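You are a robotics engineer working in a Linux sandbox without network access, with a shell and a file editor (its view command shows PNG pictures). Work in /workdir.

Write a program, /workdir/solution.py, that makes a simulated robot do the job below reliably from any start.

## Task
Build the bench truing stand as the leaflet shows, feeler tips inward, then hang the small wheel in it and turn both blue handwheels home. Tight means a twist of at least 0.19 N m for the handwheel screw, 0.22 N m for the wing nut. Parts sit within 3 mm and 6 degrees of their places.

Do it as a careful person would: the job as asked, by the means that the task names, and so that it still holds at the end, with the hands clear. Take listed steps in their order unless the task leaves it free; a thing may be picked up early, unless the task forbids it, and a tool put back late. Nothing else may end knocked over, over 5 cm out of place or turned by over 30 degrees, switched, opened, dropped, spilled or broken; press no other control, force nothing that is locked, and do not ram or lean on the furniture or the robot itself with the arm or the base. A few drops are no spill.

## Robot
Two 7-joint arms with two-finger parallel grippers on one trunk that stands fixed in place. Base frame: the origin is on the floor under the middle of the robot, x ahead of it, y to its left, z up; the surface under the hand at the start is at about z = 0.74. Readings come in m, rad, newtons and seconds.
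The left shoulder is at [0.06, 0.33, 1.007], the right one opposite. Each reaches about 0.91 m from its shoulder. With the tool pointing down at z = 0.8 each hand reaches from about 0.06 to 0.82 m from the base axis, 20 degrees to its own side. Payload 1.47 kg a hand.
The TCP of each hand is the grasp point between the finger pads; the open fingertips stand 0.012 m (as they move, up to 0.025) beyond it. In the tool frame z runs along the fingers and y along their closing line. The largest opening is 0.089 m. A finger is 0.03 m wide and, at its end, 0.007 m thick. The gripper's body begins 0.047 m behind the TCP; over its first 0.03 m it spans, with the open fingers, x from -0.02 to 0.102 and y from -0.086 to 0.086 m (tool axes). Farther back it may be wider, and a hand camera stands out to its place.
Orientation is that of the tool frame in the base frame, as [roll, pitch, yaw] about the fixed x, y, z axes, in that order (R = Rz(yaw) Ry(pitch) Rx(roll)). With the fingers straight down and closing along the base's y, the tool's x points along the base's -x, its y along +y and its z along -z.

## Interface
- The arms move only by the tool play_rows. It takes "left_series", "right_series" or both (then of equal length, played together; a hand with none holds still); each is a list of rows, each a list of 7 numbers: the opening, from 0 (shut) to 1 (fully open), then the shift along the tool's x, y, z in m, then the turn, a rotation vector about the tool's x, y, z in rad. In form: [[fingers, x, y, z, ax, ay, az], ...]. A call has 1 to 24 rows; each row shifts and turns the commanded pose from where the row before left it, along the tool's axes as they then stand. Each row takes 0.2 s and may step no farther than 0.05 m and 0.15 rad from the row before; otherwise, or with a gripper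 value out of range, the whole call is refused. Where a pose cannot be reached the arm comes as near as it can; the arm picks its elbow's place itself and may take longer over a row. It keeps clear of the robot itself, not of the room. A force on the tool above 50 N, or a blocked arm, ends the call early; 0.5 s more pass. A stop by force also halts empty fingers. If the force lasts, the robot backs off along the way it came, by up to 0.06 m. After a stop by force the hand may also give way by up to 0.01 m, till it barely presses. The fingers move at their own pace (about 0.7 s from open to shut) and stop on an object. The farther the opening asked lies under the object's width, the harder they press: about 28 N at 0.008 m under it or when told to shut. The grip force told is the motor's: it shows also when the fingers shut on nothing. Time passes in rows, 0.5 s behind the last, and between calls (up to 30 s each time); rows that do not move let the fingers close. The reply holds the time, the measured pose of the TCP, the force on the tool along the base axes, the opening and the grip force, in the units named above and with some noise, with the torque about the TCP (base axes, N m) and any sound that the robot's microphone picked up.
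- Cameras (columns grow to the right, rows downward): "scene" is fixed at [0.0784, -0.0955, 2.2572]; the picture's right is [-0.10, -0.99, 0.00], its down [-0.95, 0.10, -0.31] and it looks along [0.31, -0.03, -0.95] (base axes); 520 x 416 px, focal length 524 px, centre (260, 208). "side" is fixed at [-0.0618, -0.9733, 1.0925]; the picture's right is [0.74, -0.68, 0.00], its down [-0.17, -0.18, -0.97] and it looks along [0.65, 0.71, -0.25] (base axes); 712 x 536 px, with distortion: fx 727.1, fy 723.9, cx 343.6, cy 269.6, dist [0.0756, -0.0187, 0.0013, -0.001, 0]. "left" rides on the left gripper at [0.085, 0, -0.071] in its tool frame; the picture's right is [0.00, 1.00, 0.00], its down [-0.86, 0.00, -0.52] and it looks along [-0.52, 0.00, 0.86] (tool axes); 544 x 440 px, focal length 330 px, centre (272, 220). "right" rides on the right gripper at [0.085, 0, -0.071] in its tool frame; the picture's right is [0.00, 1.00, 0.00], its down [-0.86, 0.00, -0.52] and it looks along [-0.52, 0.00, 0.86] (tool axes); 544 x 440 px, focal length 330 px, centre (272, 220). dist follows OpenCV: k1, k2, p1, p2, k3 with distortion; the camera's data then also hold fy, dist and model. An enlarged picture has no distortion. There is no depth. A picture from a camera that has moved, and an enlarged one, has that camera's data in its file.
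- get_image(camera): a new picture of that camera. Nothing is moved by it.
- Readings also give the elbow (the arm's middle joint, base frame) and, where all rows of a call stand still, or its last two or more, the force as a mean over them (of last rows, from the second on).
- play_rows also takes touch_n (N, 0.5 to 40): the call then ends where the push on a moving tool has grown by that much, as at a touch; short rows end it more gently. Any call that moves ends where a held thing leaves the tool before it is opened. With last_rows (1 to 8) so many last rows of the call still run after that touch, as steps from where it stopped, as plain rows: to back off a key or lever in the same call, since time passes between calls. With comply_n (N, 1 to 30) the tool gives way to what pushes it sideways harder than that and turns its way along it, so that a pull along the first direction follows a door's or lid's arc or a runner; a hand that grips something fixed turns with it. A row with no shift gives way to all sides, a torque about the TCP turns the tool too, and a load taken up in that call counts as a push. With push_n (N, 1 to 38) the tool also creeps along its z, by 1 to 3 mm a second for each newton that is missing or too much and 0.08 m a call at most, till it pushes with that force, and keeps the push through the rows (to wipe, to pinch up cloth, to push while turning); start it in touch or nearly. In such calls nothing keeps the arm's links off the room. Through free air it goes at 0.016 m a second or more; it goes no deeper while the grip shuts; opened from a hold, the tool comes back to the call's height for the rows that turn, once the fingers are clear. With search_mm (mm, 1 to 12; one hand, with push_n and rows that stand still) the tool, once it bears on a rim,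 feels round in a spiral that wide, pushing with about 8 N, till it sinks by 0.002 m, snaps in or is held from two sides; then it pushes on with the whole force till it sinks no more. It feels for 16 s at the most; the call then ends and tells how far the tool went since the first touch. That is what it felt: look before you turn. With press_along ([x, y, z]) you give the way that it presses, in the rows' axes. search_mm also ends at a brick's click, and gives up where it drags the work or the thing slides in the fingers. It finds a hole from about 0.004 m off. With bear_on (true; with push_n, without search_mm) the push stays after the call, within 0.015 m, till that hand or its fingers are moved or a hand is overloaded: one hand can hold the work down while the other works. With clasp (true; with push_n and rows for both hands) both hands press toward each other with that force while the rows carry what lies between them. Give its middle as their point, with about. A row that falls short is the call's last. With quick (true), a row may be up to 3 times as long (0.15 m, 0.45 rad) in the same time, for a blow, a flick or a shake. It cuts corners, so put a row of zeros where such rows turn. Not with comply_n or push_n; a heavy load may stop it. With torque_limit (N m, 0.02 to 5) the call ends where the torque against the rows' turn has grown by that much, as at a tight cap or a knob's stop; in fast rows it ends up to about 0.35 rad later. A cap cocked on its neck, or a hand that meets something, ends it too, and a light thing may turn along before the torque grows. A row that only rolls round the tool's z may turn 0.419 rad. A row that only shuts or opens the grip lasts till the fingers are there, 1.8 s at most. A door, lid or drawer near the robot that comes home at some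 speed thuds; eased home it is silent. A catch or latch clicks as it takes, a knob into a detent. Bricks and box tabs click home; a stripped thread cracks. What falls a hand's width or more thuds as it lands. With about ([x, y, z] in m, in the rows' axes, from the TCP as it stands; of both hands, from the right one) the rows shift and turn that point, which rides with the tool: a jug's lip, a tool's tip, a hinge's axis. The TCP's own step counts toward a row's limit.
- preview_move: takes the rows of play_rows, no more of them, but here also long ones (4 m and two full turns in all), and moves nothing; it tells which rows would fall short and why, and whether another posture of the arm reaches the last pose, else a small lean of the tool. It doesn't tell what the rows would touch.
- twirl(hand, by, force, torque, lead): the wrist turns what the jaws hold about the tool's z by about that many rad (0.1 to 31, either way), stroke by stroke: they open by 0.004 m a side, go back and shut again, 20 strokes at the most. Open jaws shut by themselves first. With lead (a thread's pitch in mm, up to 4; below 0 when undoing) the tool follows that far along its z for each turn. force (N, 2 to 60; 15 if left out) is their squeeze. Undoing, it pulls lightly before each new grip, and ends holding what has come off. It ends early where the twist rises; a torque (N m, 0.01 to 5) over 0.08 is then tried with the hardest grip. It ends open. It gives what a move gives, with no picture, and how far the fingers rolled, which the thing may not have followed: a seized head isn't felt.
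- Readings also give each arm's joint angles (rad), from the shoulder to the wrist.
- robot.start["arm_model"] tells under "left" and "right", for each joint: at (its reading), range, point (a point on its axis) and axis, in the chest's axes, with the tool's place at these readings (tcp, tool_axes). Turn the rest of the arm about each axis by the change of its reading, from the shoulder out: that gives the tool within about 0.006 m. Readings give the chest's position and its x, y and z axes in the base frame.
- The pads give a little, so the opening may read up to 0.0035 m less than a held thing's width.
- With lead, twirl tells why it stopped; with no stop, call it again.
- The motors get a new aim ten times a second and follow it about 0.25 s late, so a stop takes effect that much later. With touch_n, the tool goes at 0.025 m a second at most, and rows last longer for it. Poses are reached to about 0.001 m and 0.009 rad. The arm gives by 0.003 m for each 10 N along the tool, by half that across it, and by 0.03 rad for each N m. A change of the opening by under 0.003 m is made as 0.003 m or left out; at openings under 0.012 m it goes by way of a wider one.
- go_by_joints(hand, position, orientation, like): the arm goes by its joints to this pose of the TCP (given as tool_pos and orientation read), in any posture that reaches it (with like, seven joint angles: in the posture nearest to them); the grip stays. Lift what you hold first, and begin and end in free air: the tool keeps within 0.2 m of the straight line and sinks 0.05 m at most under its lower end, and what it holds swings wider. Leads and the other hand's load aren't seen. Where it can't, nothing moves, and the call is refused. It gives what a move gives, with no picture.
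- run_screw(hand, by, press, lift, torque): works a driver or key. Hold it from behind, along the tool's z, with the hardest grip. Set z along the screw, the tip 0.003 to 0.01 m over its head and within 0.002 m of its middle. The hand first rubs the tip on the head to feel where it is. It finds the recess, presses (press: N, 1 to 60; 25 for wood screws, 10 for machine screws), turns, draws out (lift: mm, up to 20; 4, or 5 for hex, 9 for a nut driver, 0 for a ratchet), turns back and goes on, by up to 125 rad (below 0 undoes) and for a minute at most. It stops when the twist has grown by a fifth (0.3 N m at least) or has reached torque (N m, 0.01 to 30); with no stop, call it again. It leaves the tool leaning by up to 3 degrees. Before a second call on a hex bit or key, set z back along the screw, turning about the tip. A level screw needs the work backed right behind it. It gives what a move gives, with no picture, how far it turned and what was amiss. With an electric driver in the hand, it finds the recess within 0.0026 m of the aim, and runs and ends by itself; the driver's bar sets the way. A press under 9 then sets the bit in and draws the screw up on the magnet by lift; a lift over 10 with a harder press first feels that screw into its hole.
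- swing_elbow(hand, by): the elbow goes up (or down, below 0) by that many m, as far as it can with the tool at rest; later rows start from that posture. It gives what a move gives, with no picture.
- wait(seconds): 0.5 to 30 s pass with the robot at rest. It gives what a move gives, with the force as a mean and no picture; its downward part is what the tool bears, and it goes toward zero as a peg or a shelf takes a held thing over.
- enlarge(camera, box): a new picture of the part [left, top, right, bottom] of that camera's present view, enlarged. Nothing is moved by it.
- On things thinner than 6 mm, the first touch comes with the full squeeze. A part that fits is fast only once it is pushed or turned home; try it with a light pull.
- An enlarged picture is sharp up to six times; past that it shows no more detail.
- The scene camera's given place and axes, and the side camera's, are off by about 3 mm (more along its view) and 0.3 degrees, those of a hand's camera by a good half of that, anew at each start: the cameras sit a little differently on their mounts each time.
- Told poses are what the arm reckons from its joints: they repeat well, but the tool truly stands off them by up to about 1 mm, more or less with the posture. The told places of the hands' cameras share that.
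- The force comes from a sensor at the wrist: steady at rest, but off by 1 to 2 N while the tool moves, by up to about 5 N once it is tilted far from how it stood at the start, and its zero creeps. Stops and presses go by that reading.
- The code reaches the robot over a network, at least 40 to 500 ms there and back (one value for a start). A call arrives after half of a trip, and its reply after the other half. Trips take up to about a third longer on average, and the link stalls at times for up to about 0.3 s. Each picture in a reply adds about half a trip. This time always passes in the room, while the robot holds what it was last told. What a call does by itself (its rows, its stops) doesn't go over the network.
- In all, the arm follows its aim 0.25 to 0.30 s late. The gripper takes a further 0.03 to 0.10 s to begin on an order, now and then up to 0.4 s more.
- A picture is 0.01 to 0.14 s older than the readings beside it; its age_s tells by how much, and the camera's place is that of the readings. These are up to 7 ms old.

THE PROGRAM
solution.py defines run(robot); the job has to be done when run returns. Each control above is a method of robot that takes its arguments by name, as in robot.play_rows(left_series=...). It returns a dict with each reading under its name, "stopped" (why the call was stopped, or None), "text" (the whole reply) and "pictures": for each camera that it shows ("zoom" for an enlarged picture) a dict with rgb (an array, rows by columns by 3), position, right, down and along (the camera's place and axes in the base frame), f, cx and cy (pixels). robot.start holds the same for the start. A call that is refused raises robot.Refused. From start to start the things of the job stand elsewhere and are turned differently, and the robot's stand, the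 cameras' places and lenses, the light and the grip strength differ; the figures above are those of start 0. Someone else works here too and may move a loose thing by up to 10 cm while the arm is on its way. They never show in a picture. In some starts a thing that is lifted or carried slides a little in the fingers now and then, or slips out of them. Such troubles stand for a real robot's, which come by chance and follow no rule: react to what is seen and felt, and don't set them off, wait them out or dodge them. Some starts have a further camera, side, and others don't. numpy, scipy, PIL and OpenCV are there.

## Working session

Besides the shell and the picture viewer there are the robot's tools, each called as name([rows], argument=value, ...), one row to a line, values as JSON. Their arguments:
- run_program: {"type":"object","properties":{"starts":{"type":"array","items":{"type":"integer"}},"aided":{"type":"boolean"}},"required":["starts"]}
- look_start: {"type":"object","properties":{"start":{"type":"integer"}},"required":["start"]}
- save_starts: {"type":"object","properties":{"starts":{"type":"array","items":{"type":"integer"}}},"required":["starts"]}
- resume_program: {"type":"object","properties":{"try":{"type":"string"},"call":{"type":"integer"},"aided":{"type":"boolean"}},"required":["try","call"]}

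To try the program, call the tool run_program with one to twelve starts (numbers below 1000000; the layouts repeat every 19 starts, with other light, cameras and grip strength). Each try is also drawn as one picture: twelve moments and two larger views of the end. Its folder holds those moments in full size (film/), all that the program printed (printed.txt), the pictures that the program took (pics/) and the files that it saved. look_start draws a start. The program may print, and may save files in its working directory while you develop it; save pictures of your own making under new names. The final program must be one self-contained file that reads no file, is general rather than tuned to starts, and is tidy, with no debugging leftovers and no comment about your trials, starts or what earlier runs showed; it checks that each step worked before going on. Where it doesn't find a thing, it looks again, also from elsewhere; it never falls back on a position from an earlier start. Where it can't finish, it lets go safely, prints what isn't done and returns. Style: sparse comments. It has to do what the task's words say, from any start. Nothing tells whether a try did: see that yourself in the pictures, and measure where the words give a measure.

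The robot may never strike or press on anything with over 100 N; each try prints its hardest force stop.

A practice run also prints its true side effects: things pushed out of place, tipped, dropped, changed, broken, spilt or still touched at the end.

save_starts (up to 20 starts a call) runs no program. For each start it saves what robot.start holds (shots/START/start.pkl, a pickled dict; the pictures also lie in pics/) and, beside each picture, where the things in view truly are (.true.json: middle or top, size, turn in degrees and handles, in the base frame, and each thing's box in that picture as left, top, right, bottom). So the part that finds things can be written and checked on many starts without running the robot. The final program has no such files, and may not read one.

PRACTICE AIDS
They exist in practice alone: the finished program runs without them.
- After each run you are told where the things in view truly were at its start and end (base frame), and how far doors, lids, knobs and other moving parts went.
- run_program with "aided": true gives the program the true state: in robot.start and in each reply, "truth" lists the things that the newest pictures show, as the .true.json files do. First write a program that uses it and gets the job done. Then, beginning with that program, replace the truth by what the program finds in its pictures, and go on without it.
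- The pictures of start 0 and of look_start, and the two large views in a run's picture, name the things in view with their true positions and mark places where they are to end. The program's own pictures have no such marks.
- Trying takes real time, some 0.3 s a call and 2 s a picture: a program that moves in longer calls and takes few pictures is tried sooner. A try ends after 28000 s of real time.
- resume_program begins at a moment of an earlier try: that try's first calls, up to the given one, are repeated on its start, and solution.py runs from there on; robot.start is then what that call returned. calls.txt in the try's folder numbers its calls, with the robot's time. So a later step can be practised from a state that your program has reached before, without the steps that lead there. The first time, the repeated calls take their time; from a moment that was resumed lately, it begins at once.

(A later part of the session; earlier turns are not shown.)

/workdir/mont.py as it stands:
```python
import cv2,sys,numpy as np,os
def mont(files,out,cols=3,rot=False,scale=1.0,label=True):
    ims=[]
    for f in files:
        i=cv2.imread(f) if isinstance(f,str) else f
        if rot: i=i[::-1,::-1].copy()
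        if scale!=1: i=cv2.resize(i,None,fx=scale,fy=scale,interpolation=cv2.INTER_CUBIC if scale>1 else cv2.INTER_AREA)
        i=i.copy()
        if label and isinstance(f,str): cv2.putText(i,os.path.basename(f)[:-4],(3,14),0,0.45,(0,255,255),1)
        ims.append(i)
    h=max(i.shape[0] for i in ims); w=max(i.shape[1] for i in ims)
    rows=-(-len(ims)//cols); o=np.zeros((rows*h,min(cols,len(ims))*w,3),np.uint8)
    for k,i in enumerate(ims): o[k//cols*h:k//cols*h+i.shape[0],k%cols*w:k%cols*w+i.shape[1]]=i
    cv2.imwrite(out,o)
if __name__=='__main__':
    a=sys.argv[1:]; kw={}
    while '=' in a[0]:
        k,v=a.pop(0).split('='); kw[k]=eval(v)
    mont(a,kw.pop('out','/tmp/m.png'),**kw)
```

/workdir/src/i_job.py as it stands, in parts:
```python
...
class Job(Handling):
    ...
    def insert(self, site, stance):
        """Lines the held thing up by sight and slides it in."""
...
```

```bash
cd /workdir && cat src/f_arm.py src/g_bench.py
```

```text
# ---------------------------------------------------------------- the arms

def link_hull(points):
    """Boxes round the forearm and the wrist."""
    a, b = points[:, [3, 5]], points[:, [5, 6]]
    z = (b - a) / np.linalg.norm(b - a, axis=2, keepdims=True)
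    x = np.cross(z, Z) + 1e-6
    x /= np.linalg.norm(x, axis=2, keepdims=True)
    hull = np.tile(np.eye(4), (len(points), 2, 1, 1))
    hull[:, :, :3] = np.stack([70 * x, 50 * np.cross(z, x), (b - a) / 2 + 40 * z, (a + b) / 2], 3)
    return hull


def aimed(eye, target, up):
    """The tool pose whose camera stands at `eye` and looks at `target`."""
    along = np.asarray(target, float) - eye
    return frame(eye, along, np.cross(along, up)) @ inv(MOUNT)


class Arm:
    def __init__(self, robot, side, readings):
        self.robot, self.side, self.readings = robot, side, readings
        chest = pose(1000 * np.array(readings['chest position']), np.array(readings['chest axes']).T)
        self.chain = Chain(readings['arm_model'][side], chest)
        self.lens, self.bias = robot.start['pictures'][side], np.zeros(3)
        self.bias = (camera_of(self.lens) - self.pose @ MOUNT)[:3, 3]
        self.aim, self.opening = self.pose, self.gap
        self.mount, self.white = MOUNT, np.ones(3)
        self.held = self.grip = None
        self.parked = False

    def read(self, name):
        return np.array(self.readings[f'{self.side}_{name}'], float)

    @property
    def pose(self):
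        R = Rotation.from_euler('xyz', self.read('orientation')).as_matrix()
        return pose(1000 * self.read('tool_pos') + self.bias, R)

    @property
    def gap(self):
        return 1000 * float(self.read('finger_gap'))

    @property
    def hull(self):
        points = self.chain.forward(self.read('joint angles')[None])[2]
        return np.concatenate([self.pose @ hand_hull(self.gap), link_hull(points)[0]])

    def call(self, name, **arguments):
        try:
            reply = getattr(self.robot, name)(**arguments)
        except self.robot.Refused as refusal:
            raise Trouble(f'the robot refused a move ({refusal})')
        self.readings.update(reply)
        return reply

    def rows(self, path, gaps):
        steps = [inv(a) @ b for a, b in zip([self.aim, *path], path)]
        return [[float(np.clip(g / WIDEST, 0, 1)), *(s[:3, 3] / 1000).tolist(), *rotvec(s).tolist()]
                for s, g in zip(steps, gaps)]

    def play(self, path, gap=None, **options):
        """One row for each pose; gives the reason if the arm stopped early."""
        gaps = np.broadcast_to(self.opening if gap is None else gap, len(path))
        for i in range(0, len(path), 24):
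            part = path[i:i + 24]
            stopped = self.call('play_rows', **{self.side + '_series': self.rows(part, gaps[i:])}, **options)['stopped']
            self.opening = float(gaps[i + len(part) - 1])
            off, twist = apart(part[-1], self.pose)
            self.aim = self.pose if stopped or 'push_n' in options or off > 6 or twist > 0.05 else part[-1]
            if stopped:
                return stopped
        return None

    def line(self, goal, pace=30.0, spin=0.14, start=None):
        start = self.aim if start is None else start
        off, twist = apart(start, goal)
        n = int(max(off / pace, 1.05 * twist / spin)) + 1
        return list(glide(start, goal, np.arange(1, n + 1) / n))

    def move(self, goal, pace=30.0, gap=None):
        self.follow(self.line(goal, pace), gap)

    def follow(self, path, gap=None):
        stopped = self.play(path, gap)
        if stopped or apart(self.pose, path[-1])[0] > 6:
            raise Trouble(f'the {self.side} arm did not arrive ({stopped})')

    def touch(self, goal, force=3.0, pace=2.0):
        """Creeps toward the goal; tells whether it met something."""
        return bool(self.play(self.line(goal, pace, 0.03), touch_n=force))

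    def feel(self, along, force=6.0, width=2.5):
        """Feels round for a hole and presses into it."""
        self.play([self.aim] * 2, push_n=force, search_mm=width, press_along=(along @ self.aim[:3, :3]).tolist())

    def wiggle(self, along, point, swing, force=4.0):
        """Presses while it turns to and fro round that line."""
        path = [turned(self.aim, along * swing * np.sin(a), point) for a in np.linspace(0, 2 * PI, 17)[1:]]
        self.play(path, push_n=force, press_along=(along @ self.aim[:3, :3]).tolist())

    def set_gap(self, gap):
        self.play([self.aim], gap)

    def settle(self, goal, within=0.4):
        """Goes to the goal and takes out what the joints lag behind."""
        for _ in range(3):
            off, twist = apart(self.pose, goal)
            if off < within and twist < 0.006:
                break
            self.aim = self.pose
            self.move(goal, 10)

    def clearance(self, tools, gap, fixed, load=(), points=None):
        """The room left round the hand and what it carries, for each tool pose."""
        hull = np.concatenate([hand_hull(gap), load]) if len(load) else hand_hull(gap)
        moving = tools[:, None] @ hull
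        if points is not None:
            moving = np.concatenate([moving, link_hull(points)], 1)
        return room(moving, fixed).min(1)

    def reaches(self, path):
        few = [path[i] for i in np.unique(np.linspace(0, len(path) - 1, 12).round().astype(int))]
        rows = self.rows(few, [self.opening] * len(few))
        try:
            return 'fall short' not in self.robot.preview_move(**{self.side + '_series': rows})['text']
        except self.robot.Refused:
            return False

    def ways(self, goal):
        """Lists of poses to pass on the way to the goal, the plainest first."""
        A, B = self.aim, goal
        yield [A, B]
        top = max(A[2, 3], B[2, 3])
        for pull, rise in sorted(itertools.product((0, 70, 140, 220), (0, 40, 80, 130, 180, 240, 300)),
                                 key=lambda c: 1.5 * c[0] + c[1]):
            a, b = (moved(T, (top + rise - T[2, 3]) * Z) for T in (A, B))
            ends = [moved(T, pull * unit((self.chain.shoulder - T[:3, 3]) * (1, 1, 0))) for T in (a, b)]
            yield [A, a, b, B] if not pull else [A, a, ends[1], B]
            if pull:
                yield [A, ends[0], b, B]
                yield [A, *ends, B]
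                yield [A, a, moved(b, -pull * X), moved(B, -pull * X), B]

    def route(self, goal, fixed, gap, load):
        ends = np.array([self.aim, goal])
        given = self.clearance(ends, gap, fixed, load) - 1.0
        Q = self.chain.solve(ends)[0]
        roll = self.read('joint angles')[6]
        for wanted in (20.0, 8.0):
            for way in self.ways(goal):
                way = [T for T, before in zip(way, [None, *way]) if before is None or sum(apart(T, before)) > 1e-3]
                for laps in (0, 1, -1):
                    legs = []
                    for A, B in zip(way, way[1:]):
                        off, twist = apart(A, B)
                        extra = laps * (twist > 1e-3)
                        n = int(max(off / 8, (twist + 2 * PI * abs(extra)) / 0.07)) + 1
                        legs.append(glide(A, B, np.arange(1, n + 1) / n, extra))
                    path = np.concatenate(legs)
                    Q, strain, points = self.chain.solve(path)
                    if abs(np.unwrap([roll, *Q[:, 6]])[-1] - Q[-1, 6]) > 1:
                        continue
                    far = np.linalg.norm(path[:, None, :3, 3] - ends[:, :3, 3], axis=2)
                    need = np.minimum(wanted, (given + 0.15 * np.maximum(far - 25, 0)).min(1))
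                    if np.isfinite(strain[far[:, 0] > 40]).all():
                        free = self.clearance(path, gap, fixed, load, points)
                        if (free >= need).all():
                            yield path, free, np.cumsum([len(leg) for leg in legs]) - 1
                    break

    def travel(self, goal, fixed, gap=None):
        """Goes round the fixed boxes to the goal, slower where they are near."""
        if max(apart(self.aim, goal)) < 0.01:
            return
        gap = self.opening if gap is None else gap
        load = self.grip @ self.held.kind.hull if self.held else ()
        if self.chain.swivel(self.read('joint angles')) > 0.35:
            self.call('swing_elbow', hand=self.side, by=0.3)
        for path, free, corners in itertools.islice(self.route(goal, fixed, max(gap, self.gap), load), 6):
            pace = np.clip(12 + free, 14, 36 if self.held else 46)
            rows, last = [], self.aim
            for i, T in enumerate(path[:-1]):
                off, twist = apart(last, path[i + 1])
                if off > pace[i] or twist > 0.148 or i in corners:
                    rows.append(T)
                    last = T
            rows.append(goal)
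            if self.reaches(rows):
                return self.follow(rows, gap)
        raise Trouble(f'the {self.side} arm finds no free way')

    def picture(self):
        return self.robot.get_image(camera=self.side)['pictures'][self.side]

    def view(self, picture, gap=None):
        return View(picture, self.side, self.mount, self.white, self.gap if gap is None else gap)

    def look(self, point=None, span=0.0):
        """A picture; with a point, enlarged so that it shows about `span` round it."""
        if point is None:
            return self.view(self.picture())
        q, lens = apply(inv(self.pose @ self.mount), point), self.lens
        size, scale = np.array(lens['rgb'].shape[1::-1]), lens['f'] / max(q[2], 1)
        half = size / 2 * np.clip(2 * span * scale / size[1], 1 / 6, 1)
        middle = np.clip((lens['cx'], lens['cy']) + scale * q[:2], half, size - half)
        part = np.r_[middle - half, middle + half].round().astype(int).tolist()
        return self.view(self.robot.enlarge(camera=self.side, box=part)['pictures']['zoom'])
# ---------------------------------------------------------------- what is on the bench

class Thing:
    """`seat` is its pose on the base once it is mounted, `home` where it was first seen."""

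    def __init__(self, kind, T):
        self.kind, self.pose, self.home, self.seat = kind, T, T, None

    @property
    def middle(self):
        return apply(self.pose, self.kind.shape.middle)


class Bench:
    """The things that have been seen, and how they are found in pictures."""

    def __init__(self):
        self.things = []

    def all(self, kind):
        return [t for t in self.things if t.kind is kind]

    def loose(self, kind):
        return [t for t in self.all(kind) if t.seat is None]

    @property
    def base(self):
        return self.all(BASE)[0]

    def move_stand(self, T):
        self.base.pose = T
        for thing in self.things:
            if thing.seat is not None:
                thing.pose = T @ thing.seat

    def shapes(self, *but):
        return [(t.kind.shape, t.pose) for t in self.things if t not in but]

    def hull(self, *but):
        """Boxes round the things, the bench top, and the unseen space behind the farthest thing."""
        back = max([t.home[0, 3] + (185 if t.kind is LEAFLET else 60) for t in self.things] + [720])
        return np.concatenate([*(t.pose @ t.kind.hull for t in self.things if t not in but),
                               [block(150, 1500, -1500, 1500, 0, TABLE), block(back, 1500, -1500, 1500, 0, 2500)]])

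    def ground(self, p, *but):
        """The height of the highest level face under a point."""
        boxes = self.hull(*but)
        tops = boxes[:, 2, 3] + np.abs(boxes[:, 2, :3]).sum(1)
        local = np.linalg.solve(boxes[:, :3, :3], (np.c_[np.tile(p[:2], (len(boxes), 1)), boxes[:, 2, 3]]
                                                   - boxes[:, :3, 3])[..., None])[..., 0]
        wide = np.linalg.norm(boxes[:, :2, :3], axis=1)
        under = (np.abs(local).max(1) < 1) & (tops < p[2]) & (np.sort(wide, 1)[:, 1] > 8)
        return tops[under].max(initial=TABLE)

    def rested(self, kind, T, *but):
        """The rest that is nearest to this pose, if one is near."""
        middle, best = apply(T, kind.shape.middle), (1.0, None)
        floors = TABLE, self.ground(np.r_[middle[:2], apply(T, kind.shape.corners)[:, 2].min() + 5], *but)
        for rest, twin, floor in itertools.product(kind.rests, kind.twins, floors):
            up = (T @ twin)[:3, :3] @ rest[2, :3]
            rise = floor + apply(rest, kind.shape.middle)[2] - middle[2]
            misfit = np.hypot(angle(up, Z) / 0.2, rise / 6)
            if misfit < best[0]:
                best = misfit, moved(turned(T, unit(np.cross(up, Z)) * angle(up, Z), middle), rise * Z)
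        return best[1]

    def refine(self, kind, T, views, *but, first=4.0):
        """Fits a guess to the pictures, lying flat on its support if they allow that."""
        middle, others = apply(T, kind.shape.middle), self.shapes(*but)
        views = [v for v in views if v.shows(middle, -0.6 * kind.shape.radius)]
        tilt = min(0.2, 4 / kind.shape.radius)
        T, support = fit(alone(kind), T, views, (10, 10, 3, tilt, tilt, 0.3), others, np.geomspace(first, 0.7, 5))
        U = self.rested(kind, T, *but)
        if U is not None:
            U, firm = fit(alone(kind), U, views, (5, 5, 0.1, 0.002, 0.002, 0.2), others, (2, 1.2, 0.7))
            if firm > support - 0.08:
                return firm, U
        return support, T

    def seeds(self, kind, views, free, height):
        """Places worth a closer search, each with the views that show most of it."""
        patches = sorted(((share, p, v) for v, view in enumerate(views)
                          for share, p in blobs(kind, view, free[v], TABLE + height)), key=lambda c: -c[0])
        groups = []
        for _, p, v in patches:
            if 180 < p[0] < 950 and all(norm(p - base.middle) < 700 for base in self.all(BASE)):
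                near = [g for g in groups if norm(g[0][0] - p) < 0.7 * kind.shape.radius + 8]
                if near:
                    near[0].append((p, v))
                else:
                    groups.append([(p, v)])
        return [seed for group in groups for seed in group[:2]]

    def search(self, kind, views, *but, count=1, around=None, span=None, rests=None, yaws=None, least=0.35):
        """Poses at which the pictures show things of this kind, apart from the known ones; the clearest first."""
        rests, radius = rests or kind.rests, kind.shape.radius
        free = [open_part(view, self.shapes(*but), kind.shape.colour) for view in views]
        if around is None:
            seeds = self.seeds(kind, views, free, apply(rests[0], kind.shape.core)[2])
        else:
            seeds = [(around, v) for v, view in enumerate(views) if view.shows(around, -0.5 * span)]
        guesses, tried, found, best = [], [], [], []
        for p, v in seeds:
            p = np.r_[p[:2], self.ground(np.r_[p[:2], TABLE + 35], *but) if kind.grips else TABLE]
            guesses += sweep(kind, views[v], free[v], p, rests, span or 0.7 * radius + 6, yaws, count + 1)
        for _, T in sorted(guesses, key=lambda c: -c[0]):
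            if len(tried) < 3 + 3 * count and not any(kind.alike(T, U, 0.15 * radius + 2, 0.2) for U in tried):
                tried.append(T)
                found.append(self.refine(kind, T, views, *but, first=max(4, radius / 12)))
        for support, T in sorted(found, key=lambda c: -c[0]):
            if len(best) < count and not any(kind.alike(T, U, 0.9 * radius, 4) for U in best):
                support, T = max((support, T), self.refine(kind, T, views, *but, first=max(3, radius / 15)),
                                 key=lambda c: c[0])
                best += [T] * int(support > least)
        return best

    def add(self, kind, views, **how):
        missing = KIT[kind] - len(self.all(kind))
        for T in self.search(kind, views, count=missing, **how) if missing else ():
            self.things.append(Thing(kind, T))
            if kind in HOLDERS and abs(T[2, 2]) < 0.1:
                self.things.append(Thing(HOLDERS[kind], level(*T[:2, 3], TABLE, yaw_of(T[:3, 2]))))

    def find_large(self, views):
        self.add(BASE, views)
        for base in self.all(BASE):
            self.add(LEAFLET, views, around=base.middle + 140 * X, span=90, yaws=rad(np.arange(-12, 13, 3)))
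        for kind in TRAY, BAR, UPRIGHT:
            self.add(kind, views, rests=kind.rests[:1])

    def find_rest(self, views):
        for kind in UPRIGHT, WHEEL, SCREW, FEELER:
            self.add(kind, views, rests=kind.rests[:1])
        self.add(NUT, views, rests=NUT.rests[:4])
        for tray in self.all(TRAY):
            self.add(WASHER, views, around=tray.middle, span=110, rests=[shift(0, 0, 8)], least=0.55)
```

```bash
cd /workdir && cat src/h_plan.py src/i_job.py
```

```text
# ---------------------------------------------------------------- choosing grips

HOVER = 48.0


class Stance:
    """A way to hold a thing somewhere: the tool's pose, and the direction in which the open hand leaves it."""

    def __init__(self, arm, grip, tool, back):
        self.arm, self.grip, self.tool, self.back = arm, grip, tool, back

    @property
    def hover(self):
        return moved(self.tool, HOVER * self.back)


def displaced(tools, d):
    tools = tools.copy()
    tools[:, :3, 3] += d
    return tools


def rate(arm, tools, hulls, fixed, way):
    """The cost of each tool pose, from which the hand also has to go by `way`, and the better way to back off."""
    cost, back = np.full(len(tools), np.inf), -tools[:, :3, 2]
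    wrist = tools[:, :3, 3] + 247 * back

    def free(*offsets):
        return np.min([room(displaced(tools[i], d)[:, None] @ hulls[i], fixed, 15.0).min(1) for d in offsets], 0)

    i = np.flatnonzero((wrist[:, 2] > TABLE + 60) & (np.linalg.norm(wrist - arm.chain.shoulder, axis=1) < 780))
    i = i[free(0) > 0.2]
    Q, strain, points = arm.chain.solve(tools[i])
    strain += ramp(np.abs(Q[:, 6]), 2.2, 2.9) + np.where(room(link_hull(points), fixed, 15.0).min(1) > 4, 0, np.inf)
    cost[i] = 2 * strain + 1 - back[i, 2]
    i = i[np.isfinite(strain) & (np.abs(Q[:, 6]) < arm.chain.limits[6, 1] - 0.1)]
    cost[np.setdiff1d(np.arange(len(tools)), i)] = np.inf
    along, above = (free(*(3 * Z + s * HOVER * d for s in (0.25, 0.6, 1))) for d in (back[i], Z))
    back[i[above > along + 3]] = Z
    least = np.minimum(np.maximum(along, above), free(3 * Z + way / 2, 3 * Z + way))
    cost[i] += np.where(least > 1, 4 * ramp(least, 12, 1) ** 2 + 3 * ramp(free(3 * Z), 3, 0.5), np.inf)
    for d in HOVER * back[i], way:
        cost[i] += arm.chain.solve(displaced(tools[i], d))[1]
    return cost, back


class Options:
    """For each of some poses of a thing and each grip in `use`, the best stance of one arm and its cost."""

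    def __init__(self, arm, kind, poses, fixed, way, use=True, sway=0.0):
        self.arm, self.grips = arm, kind.grips
        tilts = sway * np.array((0, -0.7, 0.7, -1, 1) if sway else (0,))
        held = np.array([[turned(g.pose, t * g.pose[:3, 1], kind.centre) @ inv(g.pose) for g in kind.grips]
                         for t in tilts])
        placed = (np.array(poses)[:, None] @ kind.twins)[:, :, None, None] @ held
        low = (placed[..., 2, :3] @ kind.shape.corners.T).min(-1) + placed[..., 2, 3]
        placed[..., 2, 3] += low[:, :, :1] - low
        self.tools = (placed @ np.array([g.pose for g in kind.grips])).reshape(len(poses), -1, len(kind.grips), 4, 4)
        hulls = np.array([hand_hull(g.width + g.slack) for g in kind.grips])
        self.all, self.back = np.full(self.tools.shape[:3], np.inf), np.zeros((*self.tools.shape[:3], 3))
        n, k, g = np.nonzero(np.broadcast_to(use, self.all.shape) & (self.tools[..., 2, 2] < 0.1))
        cost, self.back[n, k, g] = rate(arm, self.tools[n, k, g], hulls[g], fixed, way)
        self.all[n, k, g] = cost + 3 * np.abs(tilts)[k % len(tilts)] + np.array([g.cost / 2 for g in kind.grips])[g]

    @property
    def cost(self):
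        return self.all.min(1)

    def stance(self, n, g):
        k = self.all[n, :, g].argmin()
        return Stance(self.arm, self.grips[g], self.tools[n, k, g], self.back[n, k, g])


def rest_places(bench, thing):
    """Poses in which the thing can be set down for another grip."""
    kind, B, fixed = thing.kind, bench.base.pose, bench.hull(thing)
    places = [thing.home] if kind.stored else []
    if kind is WASHER:
        places += [bar.pose @ shift(x, 80, 21.3) for bar in bench.all(BAR) for x in (-35, 35)]
    spots = [(s * u, v, 20) for s in (-1, 1) for u, v in ((70, -75), (150, -75), (110, -20), (160, -10))]
    for spot, rest, yaw in itertools.product(spots, kind.parks, np.arange(12) * PI / 6):
        places.append(B @ level(*spot, yaw) @ rest)
    roomy = room(displaced(np.array(places or [B]), 12 * Z)[:, None] @ kind.hull, fixed).min(1) > 6
    return [T for T, ok in zip(places, roomy) if ok]


def plan(arms, bench, thing, ends):
    """The next carry toward the cheapest end: how to take the thing, and where to rest it if it cannot go there yet.

    `ends` holds the cost of finishing with each arm and grip.
    """
    kind, fixed, lift = thing.kind, bench.hull(thing), thing.kind.lift * Z
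    takes = [Options(arm, kind, [kind.plain(thing.pose)], fixed, lift) for arm in arms]
    start, onward = np.array([o.cost[0] for o in takes]), ends
    best = np.isfinite(start) & (start <= np.sort(start, None)[:12].max())
    plain, places = np.array([g.cost < 0.5 for g in kind.grips]), rest_places(bench, thing)
    for rests in range(2 * bool(places)):
        if (start + onward).min() < 8 + 12 * rests:
            break
        picks = [Options(arm, kind, places, fixed, lift, np.isfinite(c)).cost + c for arm, c in zip(arms, onward)]
        worth = np.min(picks, (0, 2)) + 5
        if not np.isfinite(worth).any():
            break
        useful = [T for T, w in zip(places, worth) if np.isfinite(w)]
        puts = [Options(arm, kind, useful, fixed, lift, b | plain, kind.sway) for arm, b in zip(arms, best)]
        through = np.array([o.cost for o in puts]) + worth[np.isfinite(worth), None]
        onward = np.minimum(ends, through.min(1))
    a, g = np.unravel_index((start + onward).argmin(), start.shape)
    if not np.isfinite(start[a, g] + onward[a, g]):
        raise Trouble(f'no hand can bring the {kind.name} to its place')
    if onward[a, g] == ends[a, g]:
        return takes[a].stance(0, g), None, None
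    n = through[a, :, g].argmin()
    return takes[a].stance(0, g), puts[a].stance(n, g), useful[n]
# ---------------------------------------------------------------- handling

UNSEEN = np.array([block(150, 1200, -1200, 1200, 0, 970), block(560, 1200, -1200, 1200, 0, 1020),
                   block(720, 1200, -1200, 1200, 0, 2000)])
ROUNDS = [[((400, -500), (400, -480)), ((470, 30), (490, 0)), ((520, 270), (580, 290)), ((410, 420), (410, 390)),
           ((540, -200), (600, -240)), ((420, -270), (400, -290)), ((560, -450), (620, -460))],
          [((480, -580), (520, -480)), ((450, -100), (480, -260)), ((560, -320), (700, -330)),
           ((450, 160), (480, 330)), ((520, 520), (580, 440))]]


class Handling:
    """Finds things, takes them and sets them down."""

    def __init__(self, robot):
        readings = dict(robot.start)
        self.arms = [Arm(robot, side, readings) for side in ('left', 'right')]
        self.bench = Bench()

    def other(self, arm):
        return self.arms[arm is self.arms[0]]

    def park(self, arm):
        if not arm.parked:
            side = np.sign(arm.chain.shoulder[1])
            goal = frame((330, side * 500, 1110), -Z, unit((1, side, 0)))
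            arm.travel(goal, np.concatenate([self.bench.hull(arm.held), self.other(arm).hull]))
            arm.parked = True

    def go(self, arm, goal, gap=None):
        self.park(self.other(arm))
        arm.parked = False
        arm.travel(goal, np.concatenate([self.bench.hull(arm.held), self.other(arm).hull]), gap)

    def overview(self, stations):
        """Pictures of the bench from high above, each with the arm that took it."""
        pictures = []
        for eye, target in stations:
            arm, eye = self.arms[eye[1] < 0], np.r_[eye, 1200.0]
            arm.parked = False
            try:
                arm.travel(aimed(eye, (*target, TABLE), eye - arm.chain.shoulder),
                           np.concatenate([UNSEEN, self.other(arm).hull]), WIDEST)
            except Trouble:
                continue
            pictures.append((arm, arm.picture()))
        return pictures

    def seat_cameras(self, views):
        mounts = adjust(self.bench.things, views, {arm.side: MOUNT for arm in self.arms})
        for arm in self.arms:
            arm.mount = mounts[arm.side]

    def take_stock(self):
        bench, pictures = self.bench, [(arm, arm.lens) for arm in self.arms]
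        for stations in ROUNDS:
            pictures += self.overview(stations)
            for arm in self.arms:
                arm.white, arm.mount = white_of([p for a, p in pictures if a is arm]), MOUNT
            views = [arm.view(p) for arm, p in pictures]
            self.seat_cameras(views)
            bench.find_large(views)
            views = [arm.view(p) for arm, p in pictures]
            self.seat_cameras(views)
            bench.find_rest(views)
            missing = [kind.name for kind, count in KIT.items() if len(bench.all(kind)) < count]
            note('stock', missing, [(t.kind.name, t.middle.round()) for t in bench.things])
            if not missing:
                return
        if not bench.all(BASE):
            raise Trouble('the base is nowhere to be seen')

    def relocate(self, arm, thing):
        """Looks closely at where the thing should be; tells whether it is there."""
        kind = thing.kind
        view = arm.look(thing.middle, kind.shape.radius + 12)
        support, T = self.bench.refine(kind, thing.pose, [view], thing)
        note('relocate', kind.name, support, (inv(thing.pose) @ T)[:3, 3], np.degrees(rotvec(inv(thing.pose) @ T)),
             show=(view, [(kind.shape, T)]))
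        if support < 0.45:
            found = self.bench.search(kind, [view], thing, around=thing.middle, span=kind.shape.radius)
            if not found:
                return False
            T = found[0]
        thing.pose = kind.nearest(T, thing.pose) if not kind.round else T
        return True

    def seek(self, thing):
        raise Trouble(f'the {thing.kind.name} is lost')

    def pick(self, thing, take):
        """Takes the thing and lifts it; False if it turns out to lie otherwise than planned for."""
        arm, grip, kind, before = take.arm, take.grip, thing.kind, thing.kind.plain(thing.pose)
        self.go(arm, take.hover, grip.width + grip.slack)
        if not self.relocate(arm, thing):
            self.seek(thing)
            return False
        after = kind.nearest(thing.pose, before)
        tool, fixed = after @ inv(before) @ take.tool, self.bench.hull(thing)
        if not kind.alike(after, before, 8, 0.2) or arm.clearance(tool[None], arm.opening, fixed)[0] < 0:
            return False
        arm.move(moved(tool, (grip.depth + 6) * take.back), 15)
        arm.settle(arm.aim, 0.6)
        if arm.touch(tool, 4) and apart(arm.pose, tool)[0] > 2:
            note('blocked', (arm.pose - tool)[:3, 3])
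            arm.move(take.hover, 15)
            return False
        arm.settle(tool)
        arm.set_gap(max(grip.width - 10, 0))
        note('gripped', kind.name, arm.gap, arm.read('grip_force'), (arm.pose - tool)[:3, 3], arm.read('wrist_force'))
        if not -min(4, 0.7 * grip.width) < arm.gap - grip.width < 2.5:
            arm.set_gap(grip.width + grip.slack)
            arm.move(take.hover, 15)
            return False
        arm.held, arm.grip = thing, inv(arm.pose) @ thing.pose
        arm.grip[1, 3] = inv(grip.pose)[1, 3]
        arm.move(moved(arm.aim, kind.lift * Z), 10)
        return True

    def see_held(self, arm, view):
        thing = arm.held
        T, support = fit(alone(thing.kind), view.tool @ arm.grip, [view], (1.5, 0.5, 0.8, 0.015, 0.04, 0.015),
                         self.bench.shapes(thing), (3, 2, 1.2, 0.8, 0.5, 0.4), view.tool)
        change = inv(view.tool) @ T @ inv(arm.grip)
        note('held', support, change[:3, 3], np.degrees(rotvec(change)))
        arm.grip, thing.pose = inv(view.tool) @ T, T

    def see_stand(self, view, point, *but):
        bench = self.bench
        parts = [(BASE.shape, np.eye(4))] + [(t.kind.shape, t.seat) for t in bench.things if t.seat is not None]
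        B = level(*bench.base.pose[:2, 3], TABLE, yaw_of(bench.base.pose[:3, 0]))
        others = [(t.kind.shape, t.pose) for t in bench.things if t.seat is None and t is not bench.base]
        T, support = fit(parts, B, [view], (2, 2, 0.7, 0.001, 0.001, 0.004), others, (3, 2, 1.2, 0.8, 0.5, 0.4),
                         pose(point))
        note('stand', support, apply(T @ inv(B), point) - point, np.degrees(rotvec(T @ inv(B))))
        bench.move_stand(T)

    def release(self, stance):
        arm, thing = stance.arm, stance.arm.held
        thing.pose, arm.held = arm.pose @ arm.grip, None
        arm.set_gap(stance.grip.width + stance.grip.slack)
        arm.move(moved(arm.aim, HOVER * stance.back), 12)

    def set_down(self, thing, put, place):
        arm, kind = put.arm, thing.kind
        self.go(arm, moved(put.tool, kind.lift * Z))
        view = arm.look(apply(arm.pose @ arm.grip, kind.shape.middle), kind.shape.radius + 25)
        self.see_held(arm, view)
        wanted = put.tool @ inv(put.grip.pose)
        T = put.tool @ arm.grip
        drop = apply(wanted, kind.shape.corners)[:, 2].min() - apply(T, kind.shape.corners)[:, 2].min()
        tool = moved(put.tool, np.r_[(apply(wanted, kind.centre) - apply(T, kind.centre))[:2], drop])
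        arm.move(moved(tool, 5 * Z), 12)
        met = arm.touch(moved(tool, -1.0 * Z), 2.5, 1.2)
        note('set down', met, (arm.pose - tool)[:3, 3], arm.read('wrist_force'), show=(view, [(kind.shape, thing.pose)]))
        self.release(put)
        thing.pose = place
        if not self.relocate(arm, thing):
            self.seek(thing)


# ---------------------------------------------------------------- the job

class Job(Handling):
    def __init__(self, robot):
        super().__init__(robot)
        self.sites = sites()

    def ends(self, site, thing):
        """Each arm's options for holding the thing at the site."""
        B, kind = self.bench.base.pose, site.kind
        way, use = (site.entry + 10) * B[:3, :3] @ site.axis, [g.mounts for g in kind.grips]
        ends = [Options(arm, kind, [B @ site.seat], self.bench.hull(thing), way, use) for arm in self.arms]
        for options in ends:
            sight = apply(B @ site.seat, site.focus) - (options.tools @ MOUNT)[..., :3, 3]
            options.all += 3 * (1 - np.abs(sight @ unit(way)) / np.linalg.norm(sight, axis=-1)) * site.axis[2]
        return ends

    def fetch(self, site):
        """Takes a thing in a grip that suits the site; gives the stance for mounting it."""
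        goal = (self.bench.base.pose @ site.seat)[:3, 3]
        thing = min(self.bench.loose(site.kind), key=lambda t: norm(t.middle - goal))
        for _ in range(8):
            ends = self.ends(site, thing)
            take, put, place = plan(self.arms, self.bench, thing, np.array([o.cost[0] for o in ends]))
            note('plan', thing.kind.name, take.arm.side, thing.kind.grips.index(take.grip), put is None)
            if self.pick(thing, take):
                if put is None:
                    return ends[self.arms.index(take.arm)].stance(0, thing.kind.grips.index(take.grip))
                self.set_down(thing, put, place)
        raise Trouble(f'the {site.kind.name} cannot be taken')

    def insert(self, site, stance):
        """Lines the held thing up by sight and slides it in."""
        arm, thing, bench = stance.arm, stance.arm.held, self.bench
        seat = inv(bench.base.pose) @ site.kind.nearest(stance.tool @ inv(stance.grip.pose), stance.tool @ arm.grip)
        axis = bench.base.pose[:3, :3] @ site.axis

        def tool(height):
            return moved(bench.base.pose @ seat, height * axis) @ inv(arm.grip)

        def left():
            return np.dot((arm.pose - tool(0))[:3, 3], axis)

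        self.go(arm, tool(site.entry + 9))
        for attempt in range(4):
            point = apply(arm.pose @ arm.grip, site.focus)
            view = arm.look(point, site.span)
            self.see_held(arm, view)
            self.see_stand(view, point)
            note('aim', (tool(site.entry + 9) - arm.pose)[:3, 3], show=(view, bench.shapes()))
            arm.move(tool(site.entry + 2.5), 10)
            arm.settle(tool(site.entry + 2.5), 0.3)
            note('over', (tool(site.entry + 2.5) - arm.pose)[:3, 3])
            arm.touch(tool(-1.5), 3, 1.5)
            note('in', left(), (arm.pose - tool(0))[:3, 3], arm.read('wrist_force'))
            if left() > site.entry - 2:
                arm.feel(-axis)
                note('felt', left(), (arm.pose - tool(0))[:3, 3], arm.read('wrist_force'))
            if 1.5 < left() < site.entry - 2:
                arm.wiggle(-axis, (bench.base.pose @ seat)[:3, 3], 0.04)
                arm.touch(moved(arm.aim, -(left() + 1.5) * axis), 3, 1.5)
                note('wiggled', left(), (arm.pose - tool(0))[:3, 3], arm.read('wrist_force'))
            if left() < 1.5:
                return seat
            arm.move(moved(arm.aim, (site.entry + 6 - left()) * axis), 5)
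        raise Trouble(f'the {site.kind.name} does not go in')

    def mount(self, site):
        stance = self.fetch(site)
        arm, thing = stance.arm, stance.arm.held
        seat = self.insert(site, stance)
        self.release(stance)
        thing.seat, site.thing = seat @ shift(0, 0, -6 * (site.kind is WASHER)), thing
        thing.pose = self.bench.base.pose @ thing.seat
        point = apply(thing.pose, site.focus) + 10 * Z
        view = arm.look(point, site.span)
        self.see_stand(view, point)
        T, support = fit(alone(site.kind), thing.pose, [view], (3, 3, 3, 0.03, 0.03, 0.05), self.bench.shapes(thing))
        note('mounted', support, (inv(thing.pose) @ T)[:3, 3], np.degrees(rotvec(inv(thing.pose) @ T)), show=(view, self.bench.shapes()))

    def work(self):
        if not self.bench.things:
            self.take_stock()
        for site in self.sites:
            if site.thing is None:
                checkpoint(self, site)
                self.mount(site)
```

```bash
cd /workdir && ls runs/ runs/010_start11 | head -80; cat runs/010_start11/log.txt | cut -c1-260; tail -30 runs/010_start11/calls.txt | cut -c1-200
```

```text
runs/:
002_start0
003_start0
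004_start0
005_start0
006_start0
007_start0
007_start1
007_start2
007_start3
008_start10
008_start11
008_start12
008_start13
008_start4
008_start5
008_start6
008_start7
008_start8
008_start9
009_start11
010_start11

runs/010_start11:
calls.txt
film
film.png
log.txt
ov_0072_relocate.png
ov_0085_aim.png
ov_0094_mounted.png
ov_0097_relocate.png
ov_0111_aim.png
ov_0120_mounted.png
pics
printed.txt
shots.pkl
solution.py
state_2_69.pkl
state_3_94.pkl
state_4_120.pkl
[69 0s] resumed 109.80 109.90
[69 0s] === site 2
[69 0s] plan gauge bar right 0 True
[70 0s]   reply preview_move  {'every row is in reach': ''} 
[72 115s]   reply enlarge  {'1.19 times; it has an f, cx and cy of its own': ''} 
[72 115s] relocate gauge bar 0.75 [-1.14 -0.13 -0.04] [ 0.03 -0.02 -0.05]
[81 125s] gripped gauge bar 27.90 23.9 [-0.4   0.77 -0.15] [ 0.  -0.2 -0.4]
[83 127s]   reply preview_move  {'every row is in reach': ''} 
[85 132s]   reply enlarge  {'1.24 times; it has an f, cx and cy of its own': ''} 
[85 132s] held 0.63 [-0.09 -0.15  0.32] [ 0.24 -0.05 -0.29]
[85 132s] stand 0.54 [ 1.26 -0.09 -0.24] [ 0.   -0.    0.01]
[85 132s] aim [ 2.14 -0.87  2.76]
[89 136s] over [0.75 0.15 0.66]
[90 138s] in 19.34 [-1.17 -0.   19.34] [-0.2 -0.3 -2.4]
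[91 142s]   reply play_rows stopped in row 2 (right hand): it sank and bears again, or is held from two sides {'the right tool went since the first touch': [-0.0019, -0.0007, -0.0191]} ['the right tool went since the first touch: [-0.0019, -0.0007, -0.0191]']
[91 142s] felt 0.15 [-2.27 -0.5   0.14] [-1.  -0.9  0.3]
[94 145s]   reply enlarge  {'1.56 times; it has an f, cx and cy of its own': ''} 
[94 145s] stand 0.55 [-1.    0.14  0.24] [-0.   -0.02 -0.42]
[94 145s] mounted 0.61 [-0.1   0.03  0.01] [ 0.1   0.27 -0.08]
[94 145s] === site 3
[94 145s] plan washer right 4 True
[95 145s]   reply preview_move  {'every row is in reach': ''} 
[97 150s]   reply enlarge  {'4.57 times; it has an f, cx and cy of its own': ''} 
[97 150s] relocate washer 0.71 [-0.14  0.02  0.  ] [-0.01 -0.    0.57]
[106 161s] gripped washer 23.50 21.2 [-0.01 -0.22 -0.39] [ 0.6 -0.3  0.2]
[108 162s]   reply preview_move  {'every row is in reach': ''} 
[111 172s]   reply enlarge  {'2.28 times; it has an f, cx and cy of its own': ''} 
[111 172s] held 0.58 [-1.98 -0.01  0.4 ] [0.07 1.93 0.03]
[111 172s] stand 0.37 [-0.11 -0.35 -0.8 ] [-0.   -0.    0.23]
[111 172s] aim [ 1.41 -0.73  1.21]
[115 176s] over [0.01 0.37 0.01]
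[116 178s] in 6.59 [-0.41  0.53  6.59] [ 0.4 -0.3  0.3]
[117 196s]   reply play_rows  {'the right tool went since the first touch': [0.0002, -0.0009, -0.0003]} ['the right tool went since the first touch: [0.0002, -0.0009, -0.0003]']
[117 196s] felt -1.71 [-0.31 -0.27 -1.71] [-3.4 -0.4  7.4]
[120 199s]   reply enlarge  {'2.79 times; it has an f, cx and cy of its own': ''} 
[120 199s] stand 0.54 [-0.01  0.38 -0.6 ] [-0.   -0.    0.11]
[120 199s] mounted 0.72 [ 0.01 -0.12  0.59] [-0.96 -0.02  0.05]
[120 199s] === site 4
[120 199s] plan washer right 0 True
[121 199s]   reply preview_move  {'every row is in reach': ''} 
[122 206s] Traceback (most recent call last):
  File "solution.py", line 1623, in run
    exec(open('/workdir/dev/'+DEV['script']).read(),globals()|dict(job=job)) if DEV.get('script') else job.work()
                                                                                                       ~~~~~~~~^^
  File "solution.py", line 1558, in work
    self.mount(site)
    ~~~~~~~~~~^^^^^^
  File "solution.py", line 1540, in mount
    stance = self.fetch(site)
  File "solution.py", line 1497, in fetch
    if self.pick(thing, take):
       ~~~~~~~~~^^^^^^^^^^^^^
  File "solution.py", line 1404, in pick
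    self.go(arm, take.hover, grip.width + grip.slack)
    ~~~~~~~^^^^^^^^^^^^^^^^^^^^^^^^^^^^^^^^^^^^^^^^^^
  File "solution.py", line 1343, in go
    arm.travel(goal, np.concatenate([self.bench.hull(arm.held), self.other(arm).hull]), gap)
    ~~~~~~~~~~^^^^^^^^^^^^^^^^^^^^^^^^^^^^^^^^^^^^^^^^^^^^^^^^^^^^^^^^^^^^^^^^^^^^^^^^^^^^^^
  File "solution.py", line 1037, in travel
    return self.follow(rows, gap)
           ~~~~~~~~~~~^^^^^^^^^^^
  File "solution.py", line 934, in follow
    raise Trouble(f'the {self.side} arm did not arrive ({stopped})')
<run_path>.Trouble: the right arm did not arrive (None)

93 145.2 s play_rows
94 145.4 s enlarge
95 146.1 s preview_move
96 150.2 s play_rows
97 150.4 s enlarge
98 151.9 s play_rows
99 152.8 s play_rows
100 153.7 s play_rows
101 154.7 s play_rows
102 156.6 s play_rows
103 157.5 s play_rows
104 158.4 s play_rows
105 159.3 s play_rows
106 160.7 s play_rows
107 162.2 s play_rows
108 164.1 s preview_move
109 169.7 s play_rows
110 171.7 s play_rows
111 171.9 s enlarge
112 173.2 s play_rows
113 174.1 s play_rows
114 175.1 s play_rows
115 176.0 s play_rows
116 177.8 s play_rows
117 195.6 s play_rows
118 197.1 s play_rows
119 198.8 s play_rows
120 199.0 s enlarge
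121 200.9 s preview_move
122 206.2 s play_rows
```

```bash
cd /workdir && cat dev/lib.py dev/t_plan.py dev/t_stock.py; cat > /tmp/dbg.py <<'E'
import sys; sys.path.insert(0,'/workdir/dev')
from lib import *
E
ls runs/010_start11/film
```

```text
import sys,glob,pickle,json,time
sys.path.insert(0,'/workdir'); sys.path.insert(0,'/workdir/dev')
for f in sorted(glob.glob('/workdir/src/[a-z]_*.py')): exec(compile(open(f).read(),f,'exec'))
from mont import mont
np.set_printoptions(precision=2,suppress=True,linewidth=170)
def tool_of(rd,h): return pose(1000*np.array(rd[h+'_tool_pos']),Rotation.from_euler('xyz',rd[h+'_orientation']).as_matrix())
def load_shots(run):
    run=glob.glob(f'/workdir/runs/{run}*')[0]
    S=pickle.load(open(run+'/shots.pkl','rb'))
    fs=[f for f in sorted(glob.glob(run+'/pics/*.png'),key=lambda f:int(f.split('/')[-1].split('_')[0])) if not f.split('/')[-1].startswith('000_')]
    fs=fs[len(fs)-len(S):] if len(fs)>=len(S) else fs
    for s,f in zip(S,fs): s['pic']['rgb']=cv2.imread(f)[:,:,::-1].copy(); s['file']=f
    return S
def view_of(s,mount=MOUNT,white=(1,1,1)): return View(s['pic'],s['cam'],mount,white,1000*s['rd'][s['cam']+'_finger_gap'])
def overlay(view,items,others=(),k=1,gamma=0.8):
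    im=(255*np.clip(view.image/255,0,1)**gamma).astype(np.uint8)[:,:,::-1]
    im=cv2.resize(im,None,fx=k,fy=k,interpolation=cv2.INTER_CUBIC)
    for sh,T in items:
        i,o=visible_edges(sh,T,view,[x for x in list(items)+list(others) if x[1] is not T]+view.blocks)
        for (u,v),oo in zip(view.project(apply(T,sh.points[i])),o):
            cv2.circle(im,(int((u*k-.5)*8),int((v*k-.5)*8)),7,(255,0,255) if oo else (255,255,0),-1,cv2.LINE_AA,3)
    return im

def calibrated(S,n=7):
    W={h:white_of([s['pic'] for s in S[:n] if s['cam']==h]) for h in('left','right')}
    m=adjust([],[view_of(s,MOUNT,W[s['cam']]) for s in S[:n]],dict(left=MOUNT,right=MOUNT))
    return {h:(m[h],W[h]) for h in W}
def truth_of(start):
    from show_truth import truth
    return truth(start%19)
exec(open('/workdir/dev/lib.py').read())
K={k.name:k for k in (BASE,LEAFLET,TRAY,UPRIGHT,BAR,WASHER,NUT,FEELER,SCREW,WHEEL,CRADLE,CHOCK)}
class Rb: pass
for run in sys.argv[1:]:
    d=pickle.load(open(f'/workdir/shots/{run.split("start")[1]}/start.pkl','rb')); rb=Rb(); rb.start=d
    arms=[Arm(rb,h,d) for h in('left','right')]
    B=Bench(); B.things=[Thing(K[n],T) for n,T in pickle.load(open('/tmp/stock_%s.pkl'%run,'rb'))]
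    out=[]; t0=time.time()
    for site in sites()[:9]:
        goal=B.base.pose@site.seat; kind=site.kind
        if not B.loose(kind): out.append('none'); continue
        th=min(B.loose(kind),key=lambda t:norm(t.middle-goal[:3,3])); o=kind.name[:3]+':'
        goals=[goal@T for T in spins(12)[:6]] if kind is NUT else [goal]
        E=[Options(a,kind,goals,B.hull(th),(site.entry+10)*(B.base.pose[:3,:3]@site.axis),[g.mounts for g in kind.grips]) for a in arms]
        ends=np.array([e.cost.min(0) for e in E])+np.where([g.mounts for g in kind.grips],0,np.inf)
        for _ in range(4):
            try: take,put,place=plan(arms,B,th,ends)
            except Trouble as e: o+='FAIL(%.1f)'%ends.min(); break
            g=kind.grips.index(take.grip); o+=take.arm.side[0].upper()+str(g)
            if put is None: o+='(%.0f)'%ends[arms.index(take.arm),g]; break
            th.pose=place
        th.pose=goal@(shift(0,0,-12) if kind is NUT else shift(0,0,-6) if kind is WASHER else np.eye(4)); th.seat=site.seat; out.append(o)
    print(run[9:],'%.0fs'%(time.time()-t0),' '.join(out))
exec(open('/workdir/dev/lib.py').read())
NAMES={'base':'stand base','upright':'stand upright','gauge bar':'gauge bar','washer':'stud washer','wing nut':'wing nut','feeler':'rim feeler','handwheel':'handwheel screw','wheel':'small spoked wheel'}
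ims=[]
for run in sys.argv[1:]:
    S=load_shots(run); cal=calibrated(S,7); d=pickle.load(open(f'/workdir/shots/{run.split("start")[1]}/start.pkl','rb'))
    S=S[:7]+[dict(pic=d['pictures'][h],cam=h,rd=d) for h in('left','right')]; V=[view_of(s,*cal[s['cam']]) for s in S]
    B=Bench(); t=time.time(); B.find_large(V); adjust(B.things,V,{h:cal[h][0] for h in cal}); B.find_rest(V); tr=truth_of(int(run.split('start')[1]))
    print(run,'%.1fs'%(time.time()-t))
    o=[]
    for n,N in NAMES.items():
        for x in tr:
            if x['name']==N:
                d=min([t.middle-1000*np.array(x['centre']) for t in B.things if t.kind.name==n]+[np.full(3,999)],key=norm)
                if norm(d)>3.9: o.append('%s(%.0f %.0f %.0f)'%(n[:5],*d))
    if o: print('   OFF',' '.join(o))
    ims=[overlay(v,B.shapes()) for v in V]
    pickle.dump([(t.kind.name,t.pose) for t in B.things],open('/tmp/stock_%s.pkl'%run,'wb'))
mont(ims,'/tmp/m.png',cols=4,scale=.65)
00_0s.png
01_14s.png
02_25s.png
03_59s.png
04_73s.png
05_86s.png
06_99s.png
07_115s.png
08_132s.png
09_158s.png
10_196s.png
11_206s.png
```

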